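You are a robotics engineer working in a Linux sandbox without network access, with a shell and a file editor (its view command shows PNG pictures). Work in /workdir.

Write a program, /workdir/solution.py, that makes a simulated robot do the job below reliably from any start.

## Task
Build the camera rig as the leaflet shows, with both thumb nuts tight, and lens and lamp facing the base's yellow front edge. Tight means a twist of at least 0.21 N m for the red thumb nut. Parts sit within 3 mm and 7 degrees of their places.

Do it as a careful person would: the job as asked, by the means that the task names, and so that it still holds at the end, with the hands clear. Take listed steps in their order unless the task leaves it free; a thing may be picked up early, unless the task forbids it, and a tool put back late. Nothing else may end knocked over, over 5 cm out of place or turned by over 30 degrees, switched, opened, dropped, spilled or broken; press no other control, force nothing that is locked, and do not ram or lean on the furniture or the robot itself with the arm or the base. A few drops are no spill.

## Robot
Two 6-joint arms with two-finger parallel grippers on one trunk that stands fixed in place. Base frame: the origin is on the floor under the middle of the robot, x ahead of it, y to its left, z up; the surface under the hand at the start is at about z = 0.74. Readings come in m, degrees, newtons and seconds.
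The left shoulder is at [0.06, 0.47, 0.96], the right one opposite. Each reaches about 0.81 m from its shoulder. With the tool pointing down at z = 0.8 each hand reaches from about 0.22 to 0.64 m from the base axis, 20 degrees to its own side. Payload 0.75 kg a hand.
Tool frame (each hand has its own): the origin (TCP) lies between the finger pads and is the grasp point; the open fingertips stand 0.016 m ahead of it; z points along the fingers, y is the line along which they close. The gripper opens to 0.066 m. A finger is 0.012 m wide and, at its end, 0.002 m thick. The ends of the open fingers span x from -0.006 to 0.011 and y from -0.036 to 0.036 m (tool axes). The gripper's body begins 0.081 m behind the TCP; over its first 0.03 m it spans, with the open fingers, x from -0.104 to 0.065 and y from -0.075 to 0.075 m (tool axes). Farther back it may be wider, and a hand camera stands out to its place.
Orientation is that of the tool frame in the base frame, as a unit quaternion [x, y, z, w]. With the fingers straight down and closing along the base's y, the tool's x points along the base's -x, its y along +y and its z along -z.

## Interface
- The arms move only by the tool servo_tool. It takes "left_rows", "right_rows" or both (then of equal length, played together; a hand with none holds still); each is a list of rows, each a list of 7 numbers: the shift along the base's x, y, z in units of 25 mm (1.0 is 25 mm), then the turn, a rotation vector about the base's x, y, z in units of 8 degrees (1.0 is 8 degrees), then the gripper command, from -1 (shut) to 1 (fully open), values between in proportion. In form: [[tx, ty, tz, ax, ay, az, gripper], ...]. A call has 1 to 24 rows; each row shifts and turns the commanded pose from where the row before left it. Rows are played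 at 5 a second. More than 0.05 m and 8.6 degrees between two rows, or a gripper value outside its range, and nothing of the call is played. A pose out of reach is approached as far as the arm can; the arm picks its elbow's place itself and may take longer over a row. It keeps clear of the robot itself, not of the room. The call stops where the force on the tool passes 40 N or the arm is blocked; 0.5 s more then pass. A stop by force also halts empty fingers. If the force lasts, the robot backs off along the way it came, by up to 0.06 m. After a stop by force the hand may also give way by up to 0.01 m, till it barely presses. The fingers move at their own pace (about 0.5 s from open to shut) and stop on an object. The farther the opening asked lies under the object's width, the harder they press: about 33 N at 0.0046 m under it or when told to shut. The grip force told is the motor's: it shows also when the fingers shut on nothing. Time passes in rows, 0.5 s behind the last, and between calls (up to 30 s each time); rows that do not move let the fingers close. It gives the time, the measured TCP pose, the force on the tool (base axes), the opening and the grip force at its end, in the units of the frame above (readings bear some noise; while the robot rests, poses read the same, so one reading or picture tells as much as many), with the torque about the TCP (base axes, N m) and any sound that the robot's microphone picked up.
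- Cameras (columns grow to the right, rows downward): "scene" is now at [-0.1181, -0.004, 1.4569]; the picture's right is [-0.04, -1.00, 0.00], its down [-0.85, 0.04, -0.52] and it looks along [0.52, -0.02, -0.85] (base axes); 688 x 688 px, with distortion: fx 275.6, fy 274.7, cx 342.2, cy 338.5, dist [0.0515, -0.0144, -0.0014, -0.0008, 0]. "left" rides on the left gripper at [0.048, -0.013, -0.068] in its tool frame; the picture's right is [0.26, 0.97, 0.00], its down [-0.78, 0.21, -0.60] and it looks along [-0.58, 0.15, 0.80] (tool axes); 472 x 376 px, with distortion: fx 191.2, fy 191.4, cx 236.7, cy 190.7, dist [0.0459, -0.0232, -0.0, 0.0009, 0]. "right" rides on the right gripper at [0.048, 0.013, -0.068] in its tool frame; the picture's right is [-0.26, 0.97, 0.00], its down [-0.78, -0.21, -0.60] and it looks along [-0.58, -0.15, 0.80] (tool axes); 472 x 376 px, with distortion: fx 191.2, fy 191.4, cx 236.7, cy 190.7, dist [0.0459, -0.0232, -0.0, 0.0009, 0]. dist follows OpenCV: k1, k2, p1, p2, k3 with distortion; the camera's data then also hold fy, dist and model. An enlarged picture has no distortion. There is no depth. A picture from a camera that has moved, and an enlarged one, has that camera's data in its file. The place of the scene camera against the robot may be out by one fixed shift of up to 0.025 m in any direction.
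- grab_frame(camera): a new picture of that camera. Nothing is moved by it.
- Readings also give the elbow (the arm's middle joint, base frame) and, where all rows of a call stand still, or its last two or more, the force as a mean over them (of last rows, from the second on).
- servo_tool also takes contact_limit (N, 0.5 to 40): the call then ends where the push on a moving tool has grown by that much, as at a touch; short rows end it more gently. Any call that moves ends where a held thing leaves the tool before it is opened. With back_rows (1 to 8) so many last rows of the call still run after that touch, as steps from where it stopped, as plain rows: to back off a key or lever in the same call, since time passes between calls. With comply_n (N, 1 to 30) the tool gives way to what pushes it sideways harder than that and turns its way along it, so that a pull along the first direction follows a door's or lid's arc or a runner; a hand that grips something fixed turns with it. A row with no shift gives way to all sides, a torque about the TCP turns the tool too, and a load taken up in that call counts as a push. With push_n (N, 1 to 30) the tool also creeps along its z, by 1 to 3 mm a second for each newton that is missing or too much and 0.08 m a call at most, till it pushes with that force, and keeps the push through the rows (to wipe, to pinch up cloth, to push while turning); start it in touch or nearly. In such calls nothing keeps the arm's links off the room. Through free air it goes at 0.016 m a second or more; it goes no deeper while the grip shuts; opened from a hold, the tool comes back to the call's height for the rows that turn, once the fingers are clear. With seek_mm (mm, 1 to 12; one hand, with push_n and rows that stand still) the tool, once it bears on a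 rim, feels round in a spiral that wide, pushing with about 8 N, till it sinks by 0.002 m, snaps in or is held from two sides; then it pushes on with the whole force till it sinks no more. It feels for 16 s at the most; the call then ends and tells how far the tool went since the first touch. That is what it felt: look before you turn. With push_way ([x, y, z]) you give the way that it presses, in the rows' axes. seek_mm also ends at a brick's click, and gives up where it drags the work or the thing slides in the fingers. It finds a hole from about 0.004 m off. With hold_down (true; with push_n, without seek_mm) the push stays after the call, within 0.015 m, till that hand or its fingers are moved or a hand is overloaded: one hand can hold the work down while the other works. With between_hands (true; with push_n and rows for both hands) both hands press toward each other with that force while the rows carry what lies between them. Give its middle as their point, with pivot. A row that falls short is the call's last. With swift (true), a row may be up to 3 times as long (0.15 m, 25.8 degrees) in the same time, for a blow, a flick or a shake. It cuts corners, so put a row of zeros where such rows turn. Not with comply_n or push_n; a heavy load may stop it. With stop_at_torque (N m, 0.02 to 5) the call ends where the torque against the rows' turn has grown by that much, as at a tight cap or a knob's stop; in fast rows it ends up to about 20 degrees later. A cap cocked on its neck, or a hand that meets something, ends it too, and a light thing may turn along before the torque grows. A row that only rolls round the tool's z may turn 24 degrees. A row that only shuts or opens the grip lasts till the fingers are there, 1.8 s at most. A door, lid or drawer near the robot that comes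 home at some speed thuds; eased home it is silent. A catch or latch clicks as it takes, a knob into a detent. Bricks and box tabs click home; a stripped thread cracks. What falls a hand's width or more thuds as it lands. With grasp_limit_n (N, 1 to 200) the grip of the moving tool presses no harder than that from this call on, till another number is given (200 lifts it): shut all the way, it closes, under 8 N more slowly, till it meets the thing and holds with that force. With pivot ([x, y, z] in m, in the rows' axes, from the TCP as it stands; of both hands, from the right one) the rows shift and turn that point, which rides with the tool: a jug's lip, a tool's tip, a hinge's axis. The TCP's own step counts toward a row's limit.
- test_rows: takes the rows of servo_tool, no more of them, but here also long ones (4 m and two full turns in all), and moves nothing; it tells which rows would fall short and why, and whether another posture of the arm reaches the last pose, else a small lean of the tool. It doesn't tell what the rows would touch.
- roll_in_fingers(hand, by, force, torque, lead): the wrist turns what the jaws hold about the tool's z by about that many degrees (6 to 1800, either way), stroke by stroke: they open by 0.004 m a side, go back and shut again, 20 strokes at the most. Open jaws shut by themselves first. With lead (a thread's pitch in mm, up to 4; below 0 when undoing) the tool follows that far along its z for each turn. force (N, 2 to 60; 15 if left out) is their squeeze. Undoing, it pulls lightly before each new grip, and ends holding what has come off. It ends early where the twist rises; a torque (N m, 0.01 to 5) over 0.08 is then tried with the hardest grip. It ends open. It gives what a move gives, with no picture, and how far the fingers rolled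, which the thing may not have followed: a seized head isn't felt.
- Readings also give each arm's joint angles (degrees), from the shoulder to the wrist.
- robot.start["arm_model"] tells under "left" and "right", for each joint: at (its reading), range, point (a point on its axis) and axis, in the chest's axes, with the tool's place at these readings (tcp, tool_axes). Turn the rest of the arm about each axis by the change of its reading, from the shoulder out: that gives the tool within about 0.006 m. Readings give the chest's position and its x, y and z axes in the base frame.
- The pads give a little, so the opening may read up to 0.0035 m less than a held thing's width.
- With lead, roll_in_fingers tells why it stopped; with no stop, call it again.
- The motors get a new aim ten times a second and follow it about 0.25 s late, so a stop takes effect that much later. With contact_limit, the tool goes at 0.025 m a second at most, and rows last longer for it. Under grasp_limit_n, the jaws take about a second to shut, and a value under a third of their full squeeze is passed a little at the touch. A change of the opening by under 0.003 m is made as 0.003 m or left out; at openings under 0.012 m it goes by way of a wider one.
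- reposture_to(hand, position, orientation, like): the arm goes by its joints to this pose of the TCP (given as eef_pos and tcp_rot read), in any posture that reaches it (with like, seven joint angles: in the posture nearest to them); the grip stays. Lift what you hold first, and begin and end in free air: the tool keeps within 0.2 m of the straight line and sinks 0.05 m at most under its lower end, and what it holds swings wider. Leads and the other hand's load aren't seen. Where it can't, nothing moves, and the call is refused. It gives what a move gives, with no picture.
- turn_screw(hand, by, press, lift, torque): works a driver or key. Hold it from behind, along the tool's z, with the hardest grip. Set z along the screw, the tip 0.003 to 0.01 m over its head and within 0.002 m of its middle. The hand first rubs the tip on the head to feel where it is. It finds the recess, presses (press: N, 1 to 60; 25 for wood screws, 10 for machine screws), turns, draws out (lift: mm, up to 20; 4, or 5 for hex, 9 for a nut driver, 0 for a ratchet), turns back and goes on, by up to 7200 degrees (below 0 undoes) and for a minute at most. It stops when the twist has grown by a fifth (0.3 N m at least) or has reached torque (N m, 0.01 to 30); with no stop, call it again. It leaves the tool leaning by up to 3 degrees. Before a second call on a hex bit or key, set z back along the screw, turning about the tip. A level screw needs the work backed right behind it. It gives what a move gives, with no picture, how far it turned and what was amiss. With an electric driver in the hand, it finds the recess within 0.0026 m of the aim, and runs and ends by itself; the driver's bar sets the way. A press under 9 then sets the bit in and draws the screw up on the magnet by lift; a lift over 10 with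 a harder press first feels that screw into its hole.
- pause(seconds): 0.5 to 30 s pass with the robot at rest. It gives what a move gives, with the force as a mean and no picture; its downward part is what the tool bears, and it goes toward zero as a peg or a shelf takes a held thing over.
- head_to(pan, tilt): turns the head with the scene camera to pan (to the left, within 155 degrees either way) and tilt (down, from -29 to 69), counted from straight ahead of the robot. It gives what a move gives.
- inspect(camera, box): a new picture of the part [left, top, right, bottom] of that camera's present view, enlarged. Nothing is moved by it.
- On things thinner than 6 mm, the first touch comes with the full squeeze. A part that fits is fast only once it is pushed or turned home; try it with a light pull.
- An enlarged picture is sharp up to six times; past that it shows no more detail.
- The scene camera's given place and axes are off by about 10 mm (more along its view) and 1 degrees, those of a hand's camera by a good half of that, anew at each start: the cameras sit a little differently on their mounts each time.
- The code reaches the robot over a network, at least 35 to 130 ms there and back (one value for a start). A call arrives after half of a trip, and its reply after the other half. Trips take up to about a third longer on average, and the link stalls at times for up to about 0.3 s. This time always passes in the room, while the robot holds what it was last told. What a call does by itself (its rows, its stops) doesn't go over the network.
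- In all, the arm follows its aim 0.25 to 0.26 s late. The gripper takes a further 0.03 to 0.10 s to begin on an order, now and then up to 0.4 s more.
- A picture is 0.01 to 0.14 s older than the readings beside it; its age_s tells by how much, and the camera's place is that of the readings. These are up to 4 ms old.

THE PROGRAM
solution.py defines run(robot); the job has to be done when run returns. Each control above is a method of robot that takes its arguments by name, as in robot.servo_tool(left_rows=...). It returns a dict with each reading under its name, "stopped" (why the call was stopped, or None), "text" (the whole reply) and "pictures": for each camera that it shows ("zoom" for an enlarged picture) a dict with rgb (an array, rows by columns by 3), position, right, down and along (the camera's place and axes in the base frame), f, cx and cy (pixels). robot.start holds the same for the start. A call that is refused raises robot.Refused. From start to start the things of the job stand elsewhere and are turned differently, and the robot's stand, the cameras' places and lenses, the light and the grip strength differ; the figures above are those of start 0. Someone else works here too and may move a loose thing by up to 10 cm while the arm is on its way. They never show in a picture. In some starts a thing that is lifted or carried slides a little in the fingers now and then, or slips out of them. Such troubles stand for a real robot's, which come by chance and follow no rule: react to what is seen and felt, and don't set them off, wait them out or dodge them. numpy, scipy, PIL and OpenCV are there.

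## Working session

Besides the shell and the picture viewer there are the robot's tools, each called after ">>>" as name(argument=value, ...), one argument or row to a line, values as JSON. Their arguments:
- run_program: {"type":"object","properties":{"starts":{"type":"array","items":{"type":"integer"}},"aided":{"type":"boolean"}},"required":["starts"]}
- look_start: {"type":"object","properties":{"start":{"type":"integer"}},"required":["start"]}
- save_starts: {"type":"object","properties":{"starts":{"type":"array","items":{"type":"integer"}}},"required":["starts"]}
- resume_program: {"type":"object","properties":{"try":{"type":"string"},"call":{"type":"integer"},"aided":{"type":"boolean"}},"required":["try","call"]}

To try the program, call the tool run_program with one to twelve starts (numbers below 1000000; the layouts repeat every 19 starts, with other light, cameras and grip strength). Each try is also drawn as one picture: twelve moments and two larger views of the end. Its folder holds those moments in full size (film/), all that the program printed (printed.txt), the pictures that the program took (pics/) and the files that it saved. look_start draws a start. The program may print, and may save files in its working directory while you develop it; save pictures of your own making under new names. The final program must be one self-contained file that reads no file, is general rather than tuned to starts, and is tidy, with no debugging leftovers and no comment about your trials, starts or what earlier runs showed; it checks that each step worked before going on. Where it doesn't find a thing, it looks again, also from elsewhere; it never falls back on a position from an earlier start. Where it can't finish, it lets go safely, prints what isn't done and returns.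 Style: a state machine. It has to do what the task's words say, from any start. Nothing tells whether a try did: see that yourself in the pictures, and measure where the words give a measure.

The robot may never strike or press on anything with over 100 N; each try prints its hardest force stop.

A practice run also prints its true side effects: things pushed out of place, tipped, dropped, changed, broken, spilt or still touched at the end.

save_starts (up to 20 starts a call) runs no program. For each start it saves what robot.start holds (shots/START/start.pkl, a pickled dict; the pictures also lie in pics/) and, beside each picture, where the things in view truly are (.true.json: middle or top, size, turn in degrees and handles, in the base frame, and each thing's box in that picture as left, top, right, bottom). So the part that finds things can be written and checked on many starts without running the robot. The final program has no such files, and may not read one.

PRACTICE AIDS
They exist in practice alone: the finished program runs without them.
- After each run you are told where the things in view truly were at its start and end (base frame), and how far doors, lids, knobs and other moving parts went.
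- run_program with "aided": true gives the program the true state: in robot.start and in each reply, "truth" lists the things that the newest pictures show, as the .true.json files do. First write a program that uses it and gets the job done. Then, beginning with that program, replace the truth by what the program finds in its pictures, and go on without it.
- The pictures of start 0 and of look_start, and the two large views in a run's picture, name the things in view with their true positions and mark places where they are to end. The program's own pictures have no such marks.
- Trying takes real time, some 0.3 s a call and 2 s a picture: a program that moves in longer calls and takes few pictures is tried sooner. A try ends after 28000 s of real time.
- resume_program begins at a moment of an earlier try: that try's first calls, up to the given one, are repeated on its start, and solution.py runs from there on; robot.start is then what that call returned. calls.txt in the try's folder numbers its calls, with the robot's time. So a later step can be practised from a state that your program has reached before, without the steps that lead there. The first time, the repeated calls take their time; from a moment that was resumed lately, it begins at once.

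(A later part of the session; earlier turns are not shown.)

View /workdir/pics/a.png

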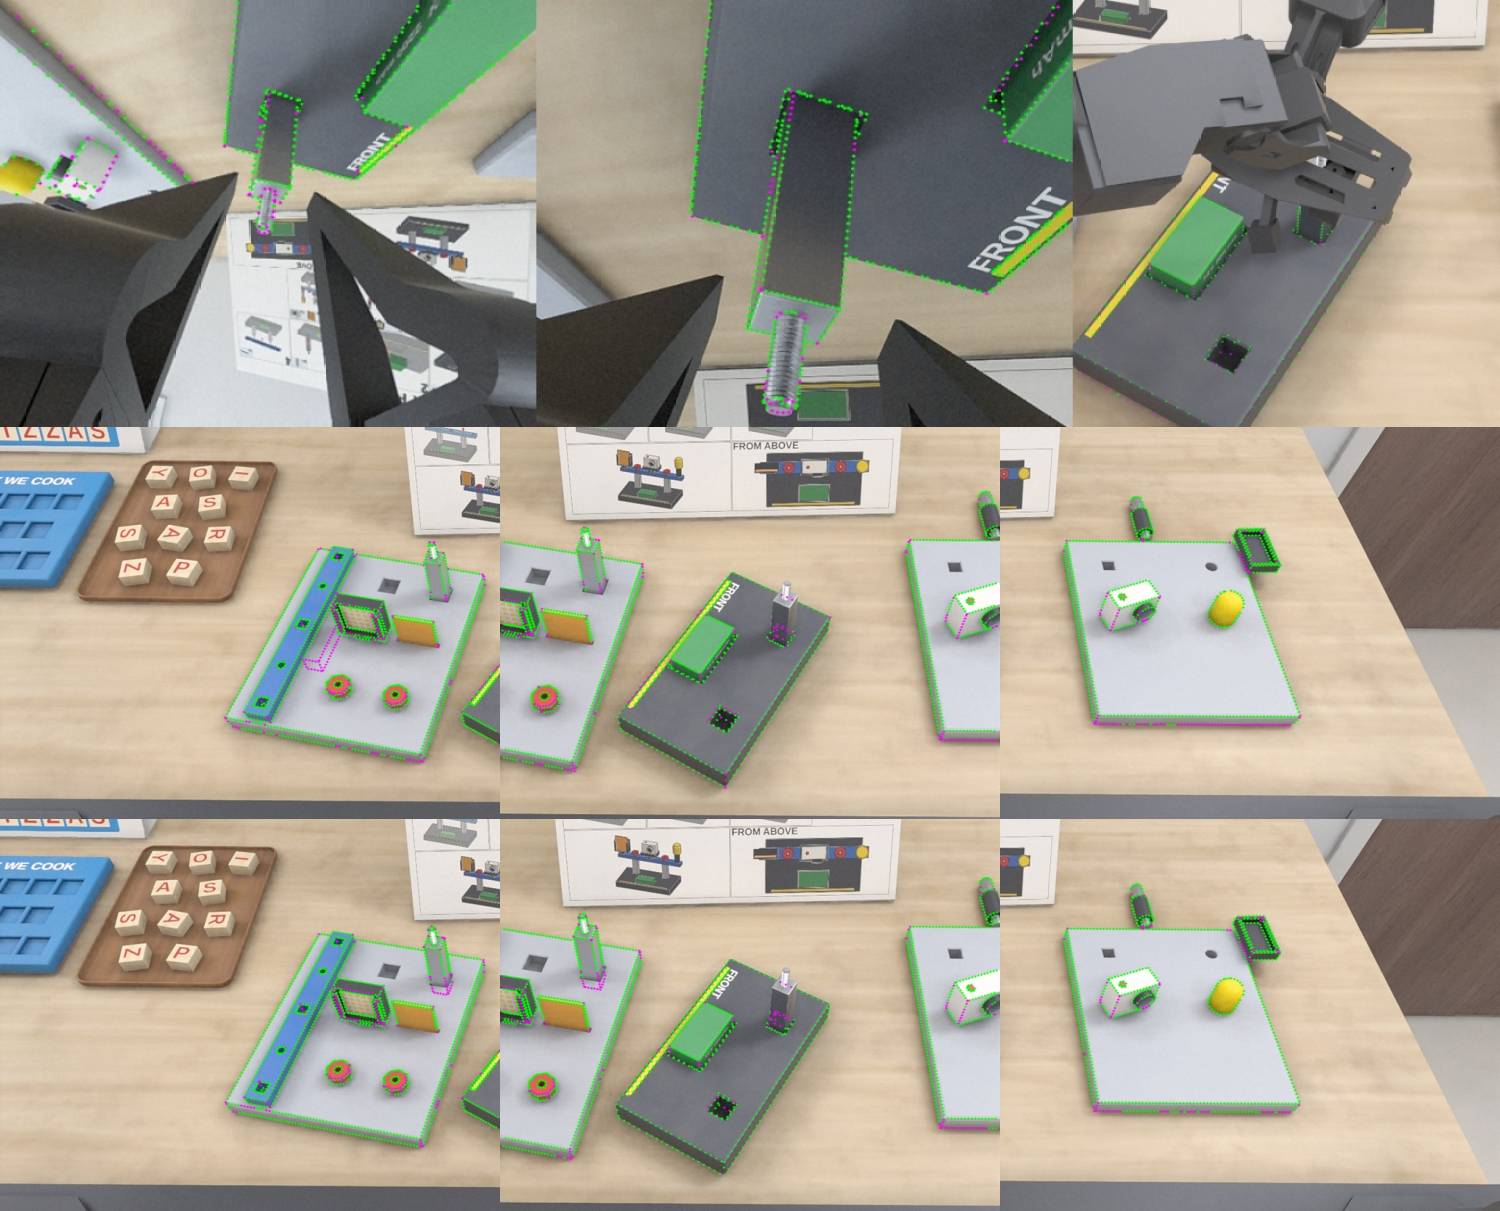

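```bash
cd /workdir; wc -l src/*.py; cat build.sh; cat src/00_head.py src/10_shapes.py src/20_parts.py
```

```text
   104 src/00_head.py
   163 src/10_shapes.py
   104 src/20_parts.py
   322 src/30_vision.py
   294 src/40_arms.py
    65 src/45_cameras.py
   265 src/50_bench.py
   133 src/60_sight.py
   257 src/70_plan.py
   419 src/80_job.py
  2126 total
#!/bin/sh
# build.sh [dev file...] : concatenates src and optional dev hooks into solution.py
cd /workdir; cat src/*.py "$@" > solution.py; python3 -m py_compile solution.py && wc -l solution.py
"""Builds the camera rig of the leaflet with two soft arms.

The program keeps a model of the table and fits it to the cameras' pictures by the parts' edges.
Each part is found, gripped, lined up over its seat by sight, set in and checked. A state machine
(class Job) takes the leaflet's steps in order and goes back to looking whenever a check fails.
"""
import collections
import contextlib
import functools
import itertools

import cv2
import numpy as np
from numpy.lib.stride_tricks import sliding_window_view
from scipy.spatial import ConvexHull
from scipy.spatial.transform import Rotation

cv2.setNumThreads(1)

MM = 0.001
DEG = np.pi / 180
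TABLE_Z = 0.74
UP = np.array([0.0, 0.0, 1.0])
SIDES = ("left", "right")


# ---------------------------------------------------------------- poses

def rot_about(axis, angle):
    i, j = (axis + 1) % 3, (axis + 2) % 3
    R = np.zeros(np.shape(angle) + (3, 3))
    R[..., axis, axis] = 1
    R[..., i, i] = R[..., j, j] = np.cos(angle)
    R[..., j, i] = np.sin(angle)
    R[..., i, j] = -R[..., j, i]
    return R


rot_x, rot_y, rot_z = (functools.partial(rot_about, axis) for axis in range(3))


def rot_exp(w):
    return cv2.Rodrigues(np.asarray(w, float))[0]


def rot_log(R):
    return Rotation.from_matrix(R).as_rotvec()


def pose(p=(0, 0, 0), R=np.eye(3)):
    """A 4 x 4 pose, or a stack of them."""
    T = np.zeros(np.broadcast_shapes(np.shape(p)[:-1], R.shape[:-2]) + (4, 4))
    T[..., :3, 3], T[..., :3, :3], T[..., 3, 3] = p, R, 1
    return T


inv = np.linalg.inv


def carry(T, points):
    return np.asarray(points) @ T[:3, :3].T + T[:3, 3]


def shifted(T, by):
    return pose(T[..., :3, 3] + by, T[..., :3, :3])


def nudged(T, d):
    """T shifted by d[:3] and turned about its own origin by d[3:], both in the outer axes."""
    return pose(T[:3, 3] + d[:3], rot_exp(d[3:]) @ T[:3, :3])


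def difference(T, origin):
    """The d for which nudged(origin, d) is T."""
    return np.r_[T[:3, 3] - origin[:3, 3], rot_log(T[:3, :3] @ origin[:3, :3].T)]


def norm(v):
    return np.sqrt(np.sum(np.square(v), axis=-1))


def unit(v):
    v = np.asarray(v, float)
    return v / (norm(v)[..., None] + 1e-12)


def dot(a, b):
    return np.sum(a * b, axis=-1)


def wrap(a):
    return (a + np.pi) % (2 * np.pi) - np.pi


def angle_between(a, b):
    return np.arccos(np.clip(dot(unit(a), unit(b)), -1, 1))


def turn_onto(a, b):
    """The smallest rotation that takes direction a to direction b."""
    axis = np.cross(unit(a), unit(b))
    if norm(axis) < 1e-9:
        axis = np.cross(a, [0.6, 0.8, 0.1])
    return rot_exp(unit(axis) * angle_between(a, b))


# ---------------------------------------------------------------- shapes

UNKNOWN, WOOD, GREY, SLATE, BLACK, METAL, BLUE, RED, GREEN, YELLOW, AMBER, WHITE, LEDS = range(13)
PAINT = np.array([(120, 120, 120), (190, 170, 135), (160, 170, 185), (65, 70, 80), (48, 48, 52),
                  (150, 152, 158), (55, 105, 200), (200, 45, 50), (65, 150, 95), (210, 185, 20),
                  (205, 135, 35), (215, 215, 212), (175, 170, 140)], float)


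def rectangle(width, depth):
    return np.array([[1, 1], [-1, 1], [-1, -1], [1, -1]]) * [width / 2, depth / 2]


def circle(diameter, corners=24):
    a = (np.arange(corners) + 0.5) * 2 * np.pi / corners
    return np.c_[np.cos(a), np.sin(a)] * diameter / (1 + np.cos(np.pi / corners))


class Piece:
    """A stack of outlines, given in mm: a convex block, or a hollow with its mouth on top."""

    def __init__(self, levels, paint, at=(0, 0, 0), R=None, rounded=0.0, hollow=False, through=False):
        rings = np.array([np.c_[outline, np.full(len(outline), z)] for z, outline in levels], float)
        R = np.eye(3) if R is None else R
        self.rings = (rings @ R.T + at) * MM
        self.axis, self.paint, self.rounded = R[:, 2], paint, rounded * MM
        self.hollow, self.through = hollow, through
        ahead = np.roll(self.rings, -1, axis=1)
        self.sides = unit(np.cross(ahead[1:] - self.rings[:-1], self.rings[1:] - ahead[:-1]))

    def planes(self):
        """Outward normals and offsets of the faces; a hollow leaves out its chamfer."""
        count = 1 if self.hollow else len(self.sides)
        normals = np.r_[self.sides[:count].reshape(-1, 3), [-self.axis, self.axis]]
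        offsets = (self.rings[:count + 1].reshape(-1, 3) @ normals.T).max(axis=0)
        if self.hollow:
            offsets[:-2] += 0.5 * MM
            offsets[-2:] = offsets[-2] + MM * self.through, self.rings[-1, 0] @ self.axis + MM
        return np.c_[normals, offsets]

    def edges(self):
        """Rows of: both ends, both faces' normals, rounding, paint, and whether the edge is a groove."""
        sides = -self.sides if self.hollow else self.sides
        floor = self.hollow and not self.through
        n = self.rings.shape[1]
        faces = np.r_[np.tile(self.axis if floor else -self.axis, (1, n, 1)), sides, np.tile(self.axis, (1, n, 1))]
        groove = np.zeros(self.rings.shape[:2] + (1,))
        groove[0] = floor
        around = np.dstack([self.rings, np.roll(self.rings, -1, axis=1), faces[:-1], faces[1:], groove])
        upright = np.dstack([self.rings[:-1], self.rings[1:], np.roll(sides, 1, axis=1), sides,
                             np.full(sides.shape[:2], self.hollow)])
        rows = np.r_[around.reshape(-1, 13), upright.reshape(-1, 13)]
        return np.c_[rows[:, :12], np.full(len(rows), self.rounded), np.full(len(rows), self.paint), rows[:, 12]]


def block(size, at, paint, rounded=0.0, R=None):
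    outline = rectangle(*size[:2])
    return Piece([(0, outline), (size[2], outline)], paint, at, R, rounded)


def rod(profile, at, paint, R=None, corners=24, rounded=0.0):
    return Piece([(z, circle(d, corners)) for z, d in profile], paint, at, R, rounded)


def socket(size, depth, chamfer, at, paint, through=False, R=None):
    """A hole under the point at; size is a diameter or a width and a depth."""
    def outline(more):
        return circle(size + more, 20) if np.isscalar(size) else rectangle(size[0] + more, size[1] + more)
    levels = [(-depth, outline(0)), (-chamfer, outline(0)), (0, outline(2 * chamfer))]
    return Piece(levels, paint, at, R, hollow=True, through=through)


class Shape:
    """Convex blocks less some hollows."""

    def __init__(self, *pieces):
        blocks = [p for p in pieces if not p.hollow]
        planes = [p.planes() for p in blocks + [p for p in pieces if p.hollow]]
        self.blocks = blocks
        self.planes = np.concatenate(planes).astype(np.float32)
        self.first = np.cumsum([0] + [len(p) for p in planes[:-1]])
        self.paints = np.array([p.paint for p in blocks])
        self.edges = np.concatenate([p.edges() for p in pieces])
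        self.corners = np.concatenate([p.rings.reshape(-1, 3) for p in blocks])
        self.low, self.high = self.corners.min(axis=0), self.corners.max(axis=0)
        self.centre = (self.low + self.high) / 2
        self.radius = norm(self.corners - self.centre).max()

    def cast(self, origin, rays):
        """How far each ray goes till it meets the shape, and the paint that it meets."""
        slope = self.planes[:, :3] @ rays.T.astype(np.float32)
        slope[np.abs(slope) < 1e-7] = 1e-7
        t = (self.planes[:, 3] - self.planes[:, :3] @ origin.astype(np.float32))[:, None] / slope
        enter = np.maximum.reduceat(np.where(slope < 0, t, -9), self.first)
        leave = np.minimum.reduceat(np.where(slope > 0, t, 9), self.first)
        n = len(self.paints)
        hit = enter[:n]
        for begin, end in zip(enter[n:], leave[n:]):
            hit = np.where((begin <= hit) & (hit <= end), end, hit)
        hit = np.where((hit < leave[:n]) & (hit > 0), hit, np.inf)
        return hit.min(axis=0), self.paints[hit.argmin(axis=0)]

    def distance(self, points):
        """A lower bound of each point's distance from the shape, below zero inside it."""
        outside = np.maximum.reduceat(self.planes[:, :3] @ points.T - self.planes[:, 3:], self.first)
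        n = len(self.paints)
        solid = outside[:n].min(axis=0)
        return np.maximum(solid, -outside[n:].min(axis=0)) if len(outside) > n else solid

    def skin(self, spacing):
        """Points spread over the blocks' surfaces."""
        points = []
        for piece in self.blocks:
            rings = piece.rings[:, ::max(1, piece.rings.shape[1] // 8)]
            ends = [np.broadcast_to(ring.mean(axis=0), (1,) + ring.shape) for ring in (rings[0], rings[-1])]
            rings = np.r_[ends[0], rings, ends[1]]
            ahead = np.roll(rings, -1, axis=1)
            for a, b, c, d in zip(*(r.reshape(-1, 3) for r in (rings[:-1], ahead[:-1], rings[1:], ahead[1:]))):
                u = np.linspace(0, 1, int(max(norm(b - a), norm(d - c)) / spacing) + 2)[:, None, None]
                v = np.linspace(0, 1, int(norm(c - a) / spacing) + 2)[:, None]
                points.append(((a + (b - a) * u) * (1 - v) + (c + (d - c) * u) * v).reshape(-1, 3))
        points = np.concatenate(points)
        return points[np.unique(np.round(points / (0.6 * spacing)), axis=0, return_index=True)[1]]


class Body:
    """A shape at a place, which is given in its parent's frame or else in the room's."""

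    def __init__(self, name, shape=None, local=None, parent=None):
        self.name, self.shape, self.parent = name, shape, parent
        self.local = np.eye(4) if local is None else local

    @property
    def pose(self):
        return self.local if self.parent is None else self.parent.pose @ self.local

    @property
    def centre(self):
        return carry(self.pose, self.shape.centre)

    def put(self, T, parent=None):
        self.parent = parent
        self.local = T if parent is None else inv(parent.pose) @ T

    def lineage(self):
        return [self] + (self.parent.lineage() if self.parent else [])


def cast(bodies, origin, rays):
    """For each ray: the distance to the first body that it meets, the paint there and that body's index."""
    far, paint, which = np.full(len(rays), np.inf), np.full(len(rays), UNKNOWN), np.full(len(rays), -1)
    for index, body in enumerate(bodies):
        T = body.pose
        to = carry(T, body.shape.centre) - origin
        along = rays @ to
        near = np.flatnonzero((to @ to - along ** 2 < body.shape.radius ** 2) & (along > -body.shape.radius))
        if len(near):
            t, met = body.shape.cast((origin - T[:3, 3]) @ T[:3, :3], rays[near] @ T[:3, :3])
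            closer = t < far[near]
            near = near[closer]
            far[near], paint[near], which[near] = t[closer], met[closer], index
    return far, paint, which


# ---------------------------------------------------------------- the kit

class Kind:
    """A sort of part. Its origin is at its foot, x runs along its width and its front faces -y.

    turns tells in how many headings it looks the same, flips whether it also does so upside down.
    Each grip is (axis, width, point, cost): the fingers close along that axis on that point, in mm.
    sunk is how deep it stands in a tray that has a hole for it.
    """

    def __init__(self, name, paint, shape, turns=1, flips=False, grips=(), sunk=0):
        self.name, self.paint, self.shape, self.grips, self.sunk = name, paint, shape, grips, sunk * MM
        self.turns, self.large = turns, paint in (SLATE, GREY)
        self.round = turns > 4
        twins = pose(R=rot_z(np.arange(turns) * 2 * np.pi / turns))
        flip = pose((0, 0, shape.high[2]), rot_x(np.pi))
        self.twins = np.r_[twins, twins @ flip] if flips else twins
        self.skin = shape.skin(max(5 * MM, shape.radius / 14))

    def apart(self, T, other):
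        """How far the part's corners lie from where they would in the other pose, at the most."""
        corners = self.shape.corners
        twins = other @ self.twins
        return norm(corners @ np.swapaxes(twins[:, :3, :3], 1, 2) + twins[:, None, :3, 3] - carry(T, corners)).max(axis=1).min()

    def rests(self):
        """The poses in which it may lie on a level floor: with the turn after which each repeats, and the lean that tips it."""
        corners, weight = self.shape.corners, self.skin.mean(axis=0)
        faces = ConvexHull(corners).equations
        rests, ups = [], []
        for up in -faces[np.argsort(faces[:, :3] @ weight + faces[:, 3])[::-1], :3]:
            R = turn_onto(up, UP)
            turned = (corners - weight) @ R.T
            feet = turned[turned[:, 2] < turned[:, 2].min() + 0.3 * MM, :2]
            same = self.twins[:, :3, :3] @ up
            margin = (feet @ circle(2, 16).T).max(axis=0).min()
            if margin > 0.3 * MM and all(angle_between(same, other).min() > 14 * DEG for other in ups):
                ups.append(up)
                lift = -(corners @ R.T)[:, 2].min()
                rests.append((pose(np.r_[-(R @ self.shape.centre)[:2], lift], R), 2 * np.pi / np.sum(same @ up > 0.999),
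                              np.arctan2(margin, -turned[:, 2].min())))
        return rests


def lamp_shape():
    rails = [block((3.4, 8.2, 47.7), (s * 27.3, -8.9, 20), BLACK, 0.4) for s in (-1, 1)]
    lips = [block((7, 2.5, 47.7), (s * 25.5, -11.75, 20), BLACK, 0.4) for s in (-1, 1)]
    return Shape(block((12, 12, 12), (0, 0, 0), METAL, 0.7), block((22, 20, 8), (0, 0, 12), BLACK, 1),
                 block((58.2, 16, 50), (0, 3.2, 20), BLACK, 2.1), block((58, 8.2, 4), (0, -8.9, 20), BLACK, 0.4),
                 block((42, 0.2, 42), (0, -4.9, 24.7), LEDS), *rails, *lips)


def windscreen_shape():
    bow = np.radians([0, 25, 47, 68, 90])
    profile = [(3.7 * (1 - np.cos(a)), 32 - 7.4 * (1 - np.sin(a))) for a in bow]
    profile += [(42 - 12 * (1 - np.cos(a)), 32 - 24 * (1 - np.sin(a))) for a in bow[::-1]]
    return Shape(rod(profile, (0, 0, 0), YELLOW, corners=24), socket(17, 28, 1, (0, 0, 0), YELLOW, R=rot_x(np.pi)))


X, Y, Z = range(3)
POST_HOLES = [(-62, 30, 30), (62, 30, 30)]
BAR_HOLES = [(-114, 0, 14), (0, 0, 14), (114, 0, 14)]

BASE = Kind("base", SLATE, Shape(
    block((230, 130, 30), (0, 0, 0), SLATE, 2.5), block((200, 5.2, 0.2), (0, -59.3, 30), YELLOW),
    socket((71.2, 39.4), 9, 1.7, (0, -32.2, 30), SLATE), *[socket((21.2, 21.2), 20, 1.5, at, SLATE) for at in POST_HOLES]),
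    grips=[(Y, 13.4, (x, -58.3, z), z - 26.5) for x in (-20, 0, 20) for z in (26.5, 27.5)]
    + [(axis, width, (s * x, y, z), (z - 24) / 3) for axis, width, x, y in ((Y, 24.5, 62, 52.7), (X, 42.5, 93.7, 30))
       for s in (-1, 1) for z in (24, 27)])
TRAY = Kind("tray", GREY, Shape(block((230, 270, 20), (0, 0, 0), GREY)), 2)
BATTERY = Kind("battery", GREEN, Shape(block((70, 38, 24), (0, 0, 0), GREEN, 2.2)), 2, True,
               [(Y, 38, (0, 0, 17.5), 0), (Y, 38, (0, 0, 19.5), 0.5), (Z, 24, (0, 10, 12), 2)])
POST = Kind("post", METAL, Shape(
    block((20, 20, 85), (0, 0, 0), METAL, 0.9), rod([(85, 7.8), (108, 7.8), (109, 6)], (0, 0, 0), METAL, corners=16)), 4, False,
    [(Y, 20, (0, 0, 66), 0), (Y, 20, (0, 0, 50), 0.5)], 16)
BAR = Kind("bar", BLUE, Shape(
    block((260, 28, 14), (0, 0, 0), BLUE, 0.5), *[socket((13, 13), 14, 0.2, at, BLUE, True) for at in BAR_HOLES],
    *[socket(9.3, 14, 0.2, (x, 0, 14), BLUE, True) for x in (-62, 62)]), 2, True,
    [(Y, 28, (0, 0, 8), 0), (Z, 14, (0, 5, 7), 2)])
NUT = Kind("nut", RED, Shape(
    rod([(0, 18.5), (5, 18.5)], (0, 0, 0), RED), rod([(5, 27.8), (13.7, 27.8), (15, 25.5)], (0, 0, 0), RED, corners=8),
    socket(8.5, 15, 0.1, (0, 0, 15), RED, True)), 8, False,
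    [(Y, 26.4, (2.5, 0, 7.5), 0)])
LAMP = Kind("lamp", BLACK, lamp_shape(), 1, False,
            [(X, 58, (0, 3, 55), 0.3), (Y, 16, (0, 3.2, 58), 0), (X, 58, (0, 3, 38), 0.8)], 12)
CRADLE = Kind("cradle", BLACK, Shape(
    block((12, 12, 12), (0, 0, 0), METAL, 0.7), block((24, 22, 12), (0, 0, 12), BLACK, 1.2),
    block((66, 38, 14), (0, 0, 24), BLACK, 0.6), socket((57.2, 29.2), 9, 1.2, (0, 0, 38), BLACK)), 2, False,
    [(Y, 38, (0, 0, 31), 0), (Y, 4.4, (0, 16.8, 35), 1.5), (Z, 14, (0, 17, 31), 1.5), (Z, 14, (26, 17, 31), 2)]
    + [(X, 4.3, (30.85, y, 35), 0.8) for y in (-7, 0, 7)] + [(X, 24, (0, 7, 15), 0.8), (Y, 22, (0, 0, 16), 1), (X, 12, (0, 0, 6), 1.5)], 12)
MIC = Kind("microphone", BLACK, Shape(
    rod([(0, 10.5), (0.75, 12), (12, 12)], (0, 0, 0), METAL, corners=16), rod([(12, 22), (52, 22)], (0, 0, 0), BLACK),
    rod([(52, 16), (77, 16), (79, 12)], (0, 0, 0), METAL, corners=16)), 24, False,
    [(Y, 22, (0, 0, 42), 0), (Y, 22, (0, 0, 30), 0.3)], 12)
FILTER = Kind("filter", AMBER, Shape(block((50, 4, 62), (0, 0, 0), AMBER, 1)), 2, True,
              [(Y, 4, (0, 0, 56), 0), (X, 50, (0, 0, 53), 1)], 16)
CAMERA = Kind("camera", WHITE, Shape(
    block((56, 28, 45), (0, 0, 0), WHITE, 1.3), rod([(0, 26), (8.3, 26)], (8, -14, 28), BLACK, rot_x(np.pi / 2)),
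    rod([(0, 8), (1.6, 8)], (-16, 0, 45), RED, corners=16)), 1, False,
    [(X, 56, (0, 0, 30), 0), (Y, 28, (-18, 0, 33), 0.5), (Z, 45, (5, 0, 22.5), 2)])
WINDSCREEN = Kind("windscreen", YELLOW, windscreen_shape(), 24, False, [(Y, 32, (0, 0, 24), 0)])
```

```bash
cd /workdir; cat src/30_vision.py
```

```text
# ---------------------------------------------------------------- pictures and edge fitting

def paint_steps():
    """The change of log colour that is sure to show between two paints; shading may hide the rest."""
    f = np.log(PAINT + 15)
    step = f[:, None] - f[None]
    light = step.mean(axis=2, keepdims=True)
    doubt = np.where((np.arange(len(f))[:, None] == METAL) | (np.arange(len(f)) == METAL), 0.75, 0.5)[..., None]
    step = step - light + np.sign(light) * np.maximum(np.abs(light) - doubt, 0)
    step[UNKNOWN] = step[:, UNKNOWN] = 0
    return step * (norm(step) > 0.2)[..., None]


PAINT_STEP = paint_steps()
HUES = {BLUE: (218, 18, 0.4), RED: (358, 14, 0.3), GREEN: (141, 25, 0.25), YELLOW: (52, 9, 0.5), AMBER: (35, 9, 0.55)}


def ramp(x, low, high):
    return np.clip((x - low) / (high - low), 0, 1)


class View:
    """A picture without distortion, and the camera body that took it."""

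    def __init__(self, camera, rgb, f, cx, cy):
        self.camera, self.rgb, self.f, self.middle = camera, rgb, f, np.array([cx, cy])
        self.size = np.array(rgb.shape[1::-1])
        self.image = cv2.GaussianBlur(rgb.astype(np.float32), (0, 0), 0.7)
        self._maps = {}

    def reduced(self, times):
        if times <= 1:
            return self
        if ("reduced", times) not in self._maps:
            w, h = self.size // times
            small = cv2.resize(self.rgb[:h * times, :w * times], (w, h), interpolation=cv2.INTER_AREA)
            self._maps["reduced", times] = View(self.camera, small, self.f / times, *((self.middle + 0.5) / times - 0.5))
        return self._maps["reduced", times]

    def project(self, points):
        T = self.camera.pose
        local = (points - T[:3, 3]) @ T[:3, :3]
        return local[..., :2] / np.maximum(local[..., 2:], 1e-4) * self.f + self.middle, local[..., 2]

    def rays(self, pixels):
        pixels = np.atleast_2d(pixels)
        return unit(np.c_[(pixels - self.middle) / self.f, np.ones(len(pixels))]) @ self.camera.pose[:3, :3].T

    def on_level(self, pixels, z):
        origin, rays = self.camera.pose[:3, 3], self.rays(pixels)
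        return origin + rays * ((z - origin[2]) / np.minimum(rays[:, 2], -1e-3))[:, None]

    def holds(self, pixels, margin=0):
        return np.all((pixels >= margin) & (pixels <= self.size - 1 - margin), axis=-1)

    def likeness(self, paint):
        """For each pixel, from 0 to 1, how much it looks like this paint."""
        if "hsv" not in self._maps:
            self._maps["hsv"] = cv2.split(cv2.cvtColor(self.image, cv2.COLOR_RGB2HSV))
        if paint not in self._maps:
            hue, saturation, value = self._maps["hsv"]
            light = value / max(np.percentile(value[::4, ::4], 85), 130)
            if paint in HUES:
                middle, width, least = HUES[paint]
                like = (ramp(np.abs((hue - middle + 180) % 360 - 180), 1.4 * width, 0.8 * width)
                        * ramp(saturation, least - 0.08, least + 0.08) * ramp(light, 0.15, 0.28))
            elif paint in (BLACK, SLATE):
                like = ramp(light, 0.62, 0.42) * ramp(saturation * light, 0.2, 0.12)
            elif paint == WOOD:
                like = (ramp(np.abs(hue - 36), 28, 18) * ramp(saturation, 0.08, 0.16)
                        * ramp(saturation, 0.62, 0.52) * ramp(light, 0.35, 0.5))
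            elif paint == WHITE:
                like = ramp(saturation, 0.22, 0.12) * ramp(light, 0.45, 0.9)
            elif paint == LEDS:
                like = ramp(light, 0.35, 0.55)
            else:
                like = (1 - self.likeness(WOOD)) * ramp(saturation, 0.38, 0.28) * ramp(light, 0.3, 0.5)
            self._maps[paint] = like.astype(np.float32)
        return self._maps[paint]

    def ridges(self):
        """Eight maps of edge strength, one for each direction of the edge's normal."""
        if "ridges" not in self._maps:
            logs = np.log(self.image + 15)
            gx, gy = (cv2.Sobel(logs, cv2.CV_32F, *order, scale=0.125) for order in ((1, 0), (0, 1)))
            xx, xy, yy = dot(gx, gx), dot(gx, gy), dot(gy, gy)
            maps = []
            for a in np.arange(8) * np.pi / 4:
                energy = np.maximum((xx - yy) * np.float32(np.cos(a)) + xy * np.float32(2 * np.sin(a)) - 0.3 * (xx + yy), 0)
                maps.append(cv2.GaussianBlur(energy / (energy + 0.003), (0, 0), 0.7))
            self._maps["ridges"] = np.array(maps)
        return self._maps["ridges"]


class Outline:
    """Points on those edges of some bodies that a view should show."""

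    def __init__(self, view, bodies, scene, spacing=6.0, most=400):
        origin = view.camera.pose[:3, 3]
        rows = np.concatenate([self._edge_points(view, body, index, spacing, most) for index, body in enumerate(bodies)])
        to = rows[:, 9:12] - origin
        far, behind, _ = cast(scene, origin, unit(to))
        seen = far > norm(to) - 2.5 * MM
        rows, behind = rows[seen], behind[seen]
        self.view, self.bodies = view, bodies
        self.points, self.paint, self.owner = rows[:, :3], rows[:, 12].astype(int), rows[:, 13].astype(int)
        self.rim, self.source = rows[:, 14] > 0, rows[:, 15:]
        self.behind = np.where(self.rim, behind, self.paint)
        self.pixels, self.depth = view.project(self.points)
        along = unit(view.project(self.points + rows[:, 3:6] * 1e-4)[0] - self.pixels)
        self.normals = along[:, ::-1] * [1, -1]
        outward = view.project(self.points + rows[:, 6:9] * 1e-4)[0] - self.pixels
        self.normals[dot(self.normals, outward) < 0] *= -1
        self.facing = np.c_[self.normals, -dot(self.normals, self.pixels - view.middle) / view.f] @ view.camera.pose[:3, :3].T

    @staticmethod
    def _edge_points(view, body, index, spacing, most):
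        T = body.pose
        eye = carry(inv(T), view.camera.pose[:3, 3])
        edges = body.shape.edges
        sight = eye - edges[:, :3]
        front, other = dot(sight, edges[:, 6:9]) > 0, dot(sight, edges[:, 9:12]) > 0
        sharp = dot(edges[:, 6:9], edges[:, 9:12]) < 0.87
        rim = (front != other) & (edges[:, 14] == 0)
        chosen = np.flatnonzero(rim | (front & other & sharp))
        along = edges[chosen, 3:6] - edges[chosen, :3]
        sight = sight[chosen] - along / 2
        ends = np.r_[0, np.cumsum(norm(np.cross(along, unit(sight))) * view.f / np.maximum(norm(sight), 0.04))]
        marks = np.arange(spacing / 2, ends[-1], spacing)
        k = np.searchsorted(ends, marks) - 1
        share = (marks - ends[k]) / (ends[k + 1] - ends[k])
        points = edges[chosen[k], :3] + along[k] * share[:, None]
        pixels, depth = view.project(carry(T, points))
        keep = np.flatnonzero(view.holds(pixels, 3) & (depth > 0.02))
        if len(keep) > most:
            keep = keep[np.linspace(0, len(keep) - 1, most).astype(int)]
        k, points, share = k[keep], points[keep], share[keep]
        rows, rim, along = edges[chosen[k]], rim[chosen[k]], unit(along[k])
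        between = rows[:, 6:9] + rows[:, 9:12]
        outward = unit(np.cross(along, eye - points))
        outward = np.where(rim[:, None], outward * np.sign(dot(outward, between))[:, None], unit(between))
        core = points - rows[:, 12:13] * between / (1 + dot(rows[:, 6:9], rows[:, 9:12]))[:, None]
        R = T[:3, :3].T
        return np.c_[carry(T, core + rows[:, 12:13] * outward), along @ R, outward @ R,
                     carry(T, points + 0.5 * MM * outward), rows[:, 13], np.full(len(k), index), rim, chosen[k], share]

    def match(self, reach, keep=4):
        """Looks along each point's normal for the picture's best edges: their offsets and their worth."""
        count = len(self.points)
        self.step = PAINT_STEP[self.behind, self.paint]
        self.offsets, self.worth = np.zeros((count, keep)), np.zeros((count, keep))
        if count == 0:
            return self
        s = np.arange(-reach - 3, reach + 4)
        along = self.normals[:, ::-1] * [1, -1]
        line = self.pixels[:, None] + s[:, None] * self.normals[:, None]
        strips = [cv2.remap(self.view.image, (line + side * along[:, None]).astype(np.float32), None,
                            cv2.INTER_LINEAR, borderMode=cv2.BORDER_REPLICATE) for side in (-2.0, 0.0, 2.0)]
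        profile = sum(strips) / 3
        slope = (profile[:, 3:-1] - profile[:, 1:-3]) / 2
        skew = (strips[2] - strips[0])[:, 2:-2] / 4
        strength = norm(slope)
        middle = strength[:, 1:-1]
        peak = (middle >= strength[:, :-2]) & (middle > strength[:, 2:])
        level = (profile[:, 1:-5] + profile[:, 5:-1]) / 2 + 15
        change = slope[:, 1:-1] / level
        contrast = np.maximum(norm(change) - norm(skew[:, 1:-1] / level), 0)
        expected = norm(self.step)[:, None]
        worth = peak * contrast ** 2 / (contrast ** 2 + (0.035 + 0.05 * expected) ** 2)
        worth *= np.where(expected > 0, ramp(dot(unit(change), unit(self.step)[:, None]), -0.35, 0.35), 1)
        best = np.argsort(-worth * np.exp(-0.5 * (s[3:-3] / reach) ** 2), axis=1)[:, :keep]
        before, top, after = (np.take_along_axis(strength, best + k, axis=1) for k in range(3))
        fine = np.clip((after - before) / (2 * (2 * top - before - after) + 1e-6), -0.5, 0.5)
        self.offsets, self.worth = best - reach + fine, np.take_along_axis(worth, best, axis=1)
        return self

    def jacobian(self, free):
        """How far each point moves along its normal, in pixels, as the free bodies shift and turn."""
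        view, pull = self.view, self.facing * (self.view.f / self.depth)[:, None]
        J = np.zeros((len(pull), 6 * len(free)))
        for k, body in enumerate(free):
            sign = np.array([body in b.lineage() for b in self.bodies], float)[self.owner] - (body in view.camera.lineage())
            if sign.any():
                R = np.eye(3) if body.parent is None else body.parent.pose[:3, :3]
                J[:, 6 * k:6 * k + 6] = np.c_[pull @ R, np.cross(self.points - body.pose[:3, 3], pull) @ R] * sign[:, None]
        return J

    def agreement(self, width=1.3):
        """For each point, from 0 to 1, how well the picture has an edge there."""
        width = np.hypot(width, 0.25 * MM * self.view.f / self.depth)[:, None]
        return (self.worth * np.exp(-0.5 * (self.offsets / width) ** 2)).max(axis=1, initial=0)

    def evidence(self, body):
        """Two sums over the directions that a body's edges fix: of the edges that the picture bears out, and of all."""
        weight = np.where(norm(self.step) > 0, 1.0, np.where(self.rim & (self.paint != self.behind), 0.6, 0.2))
        weight *= self.owner == self.bodies.index(body)
        facing = unit(self.facing)
        return np.array([facing.T @ (facing * share[:, None]) for share in (weight * self.agreement(), weight)])


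def support(outlines, body):
    """The share of a body's edges that the pictures bear out."""
    borne, expected = sum((o.evidence(body) for o in outlines if body in o.bodies), np.zeros((2, 3, 3)))
    return np.trace(borne) / (np.trace(expected) + 1e-6)


def firmness(outlines, body):
    """As support, for the direction in which it is least: a body that lies off along its length has little of it."""
    borne, expected = sum((o.evidence(body) for o in outlines if body in o.bodies), np.array([1.2, 2])[:, None, None] * np.eye(3))
    return np.linalg.eigvals(np.linalg.solve(expected, borne)).real.min()


class Prior:
    """Where a body is expected in its parent's frame, and by how much (mm, degrees about a pivot) that may be out."""

    def __init__(self, body, shift=0.0, turn=0.0, at=None, pivot=None, covariance=None):
        self.body, self.at = body, body.local.copy() if at is None else at
        spread = np.diag(np.r_[np.broadcast_to(shift, 3) * MM, np.broadcast_to(turn, 3) * DEG])
        if pivot is not None:
            spread[3:, :3] = np.cross(spread[3:, 3:], self.at[:3, 3] - pivot)
        self.covariance = spread.T @ spread if covariance is None else covariance


class Fit:
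    """Moves the priors' bodies till their edges and those of the other shown bodies lie on the pictures' edges.

    A shot is (view, bodies to fit, all bodies in the way); a stage is (reduction of the pictures, reach of the search in pixels).
    """

    def __init__(self, shots, priors, stages=((2, 8), (1, 6), (1, 3)), most=400):
        self.free = [prior.body for prior in priors]
        weight = np.zeros((6 * len(priors),) * 2)
        for k, prior in enumerate(priors):
            weight[6 * k:6 * k + 6, 6 * k:6 * k + 6] = inv(prior.covariance)
        for reduction, reach in stages:
            outlines = [Outline(view.reduced(reduction), bodies, scene, 5.0, most).match(reach) for view, bodies, scene in shots]
            astray = np.concatenate([difference(prior.body.local, prior.at) for prior in priors])
            move = self._solve(outlines, weight, astray, reach)
            for body, d in zip(self.free, move.reshape(-1, 6)):
                body.local = nudged(body.local, d)
        self.outlines = outlines
        for outline in outlines:
            outline.offsets = outline.offsets - (outline.jacobian(self.free) @ move)[:, None]

    def _solve(self, outlines, weight, astray, reach):
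        J = np.concatenate([o.jacobian(self.free) for o in outlines])
        offsets = np.concatenate([o.offsets for o in outlines])
        worth = np.concatenate([o.worth for o in outlines])
        scale = np.concatenate([o.view.f / o.depth for o in outlines]) * MM
        trust = 1 / (1.2 ** 2 + (0.5 * scale) ** 2)
        move = np.zeros(len(astray))
        for width in np.geomspace(0.6 * reach, max(0.2 * reach, 0.8), 9):
            miss = offsets - (J @ move)[:, None]
            share = worth * np.exp(-0.5 * miss ** 2 / (width ** 2 + (0.15 * scale[:, None]) ** 2))
            share *= trust[:, None] / (share.sum(axis=1, keepdims=True) + 0.25)
            self.information = J.T @ (J * share.sum(axis=1)[:, None]) + weight
            move = move + np.linalg.solve(self.information, J.T @ (share * miss).sum(axis=1) - weight @ (astray + move))
        return move

    def agreement(self):
        return np.concatenate([[0]] + [o.agreement() for o in self.outlines]).mean()

    def covariance(self, body):
        k = 6 * self.free.index(body)
        return np.linalg.inv(self.information)[k:k + 6, k:k + 6]


def slide_scores(outline, reach, roll=0.0):
    """How well an outline, rolled about its middle, suits the picture at each shift within reach."""
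    view = outline.view
    turn = rot_z(roll)[:2, :2]
    middle = outline.pixels.mean(axis=0)
    pixels, normals = (outline.pixels - middle) @ turn.T + middle, outline.normals @ turn.T

    def windows(key, maps):
        if ("windows", key, reach) not in view._maps:
            padded = np.pad(maps, [(0, 0)] * (maps.ndim - 2) + [(reach, reach)] * 2)
            view._maps["windows", key, reach] = sliding_window_view(padded, (2 * reach + 1,) * 2, axis=(-2, -1))
        return view._maps["windows", key, reach]

    def spots(at):
        return tuple(np.clip(np.round(at), 0, view.size - 1).astype(int).T[::-1])

    clear = outline.rim & (outline.paint != outline.behind)
    weight = np.where(clear, 1, 0.35).astype(np.float32)
    direction = np.round(np.arctan2(normals[:, 1], normals[:, 0]) * 8 / np.pi).astype(int) % 8
    scores = np.tensordot(weight, windows("ridges", view.ridges())[(direction,) + spots(pixels)], 1)
    for paint in np.unique(outline.paint[clear]):
        k = clear & (outline.paint == paint)
        like = windows(paint, view.likeness(paint))
        inside = like[spots(pixels[k] - 1.5 * normals[k])]
        scores += 0.7 * (inside * (1 - like[spots(pixels[k] + 1.5 * normals[k])])).sum(axis=0)
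    return scores / (weight.sum() + 0.7 * clear.sum() + 2)


def best_slide(outline, reach, rolls=(0.0,)):
    """The best score, with its shift in pixels and its roll; near shifts are slightly preferred."""
    if len(outline.points) < 6:
        return 0.0, np.zeros(2), 0.0
    s = np.arange(-reach, reach + 1)
    favour = 1 - 0.1 * (s[:, None] ** 2 + s ** 2) / reach ** 2
    found = []
    for roll in rolls:
        scores = slide_scores(outline, reach, roll) * favour
        y, x = np.unravel_index(scores.argmax(), scores.shape)
        found.append((scores[y, x], np.array([s[x], s[y]], float), roll))
    return max(found, key=lambda f: f[0])


def aim_camera(view, bodies, scene, mover, reach, reduction=2):
    """Turns mover, which carries the view's camera, about that camera till the bodies lie on their pictures."""
    small = view.reduced(reduction)
    outline = Outline(small, bodies, scene, 4.0, 250 // len(bodies) + 30)
    score, shift, roll = best_slide(outline, int(reach * small.f) + 2, np.array([0, -0.4, 0.4]) * reach)
    if score > 0:
        middle, eye = outline.pixels.mean(axis=0), view.camera.pose[:3, 3]
        wanted, seen = small.rays(middle)[0], small.rays(middle + shift)[0]
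        R = rot_exp(-roll * wanted) @ turn_onto(seen, wanted)
        mover.put(pose(eye - R @ eye, R) @ mover.pose, mover.parent)
    return score
```

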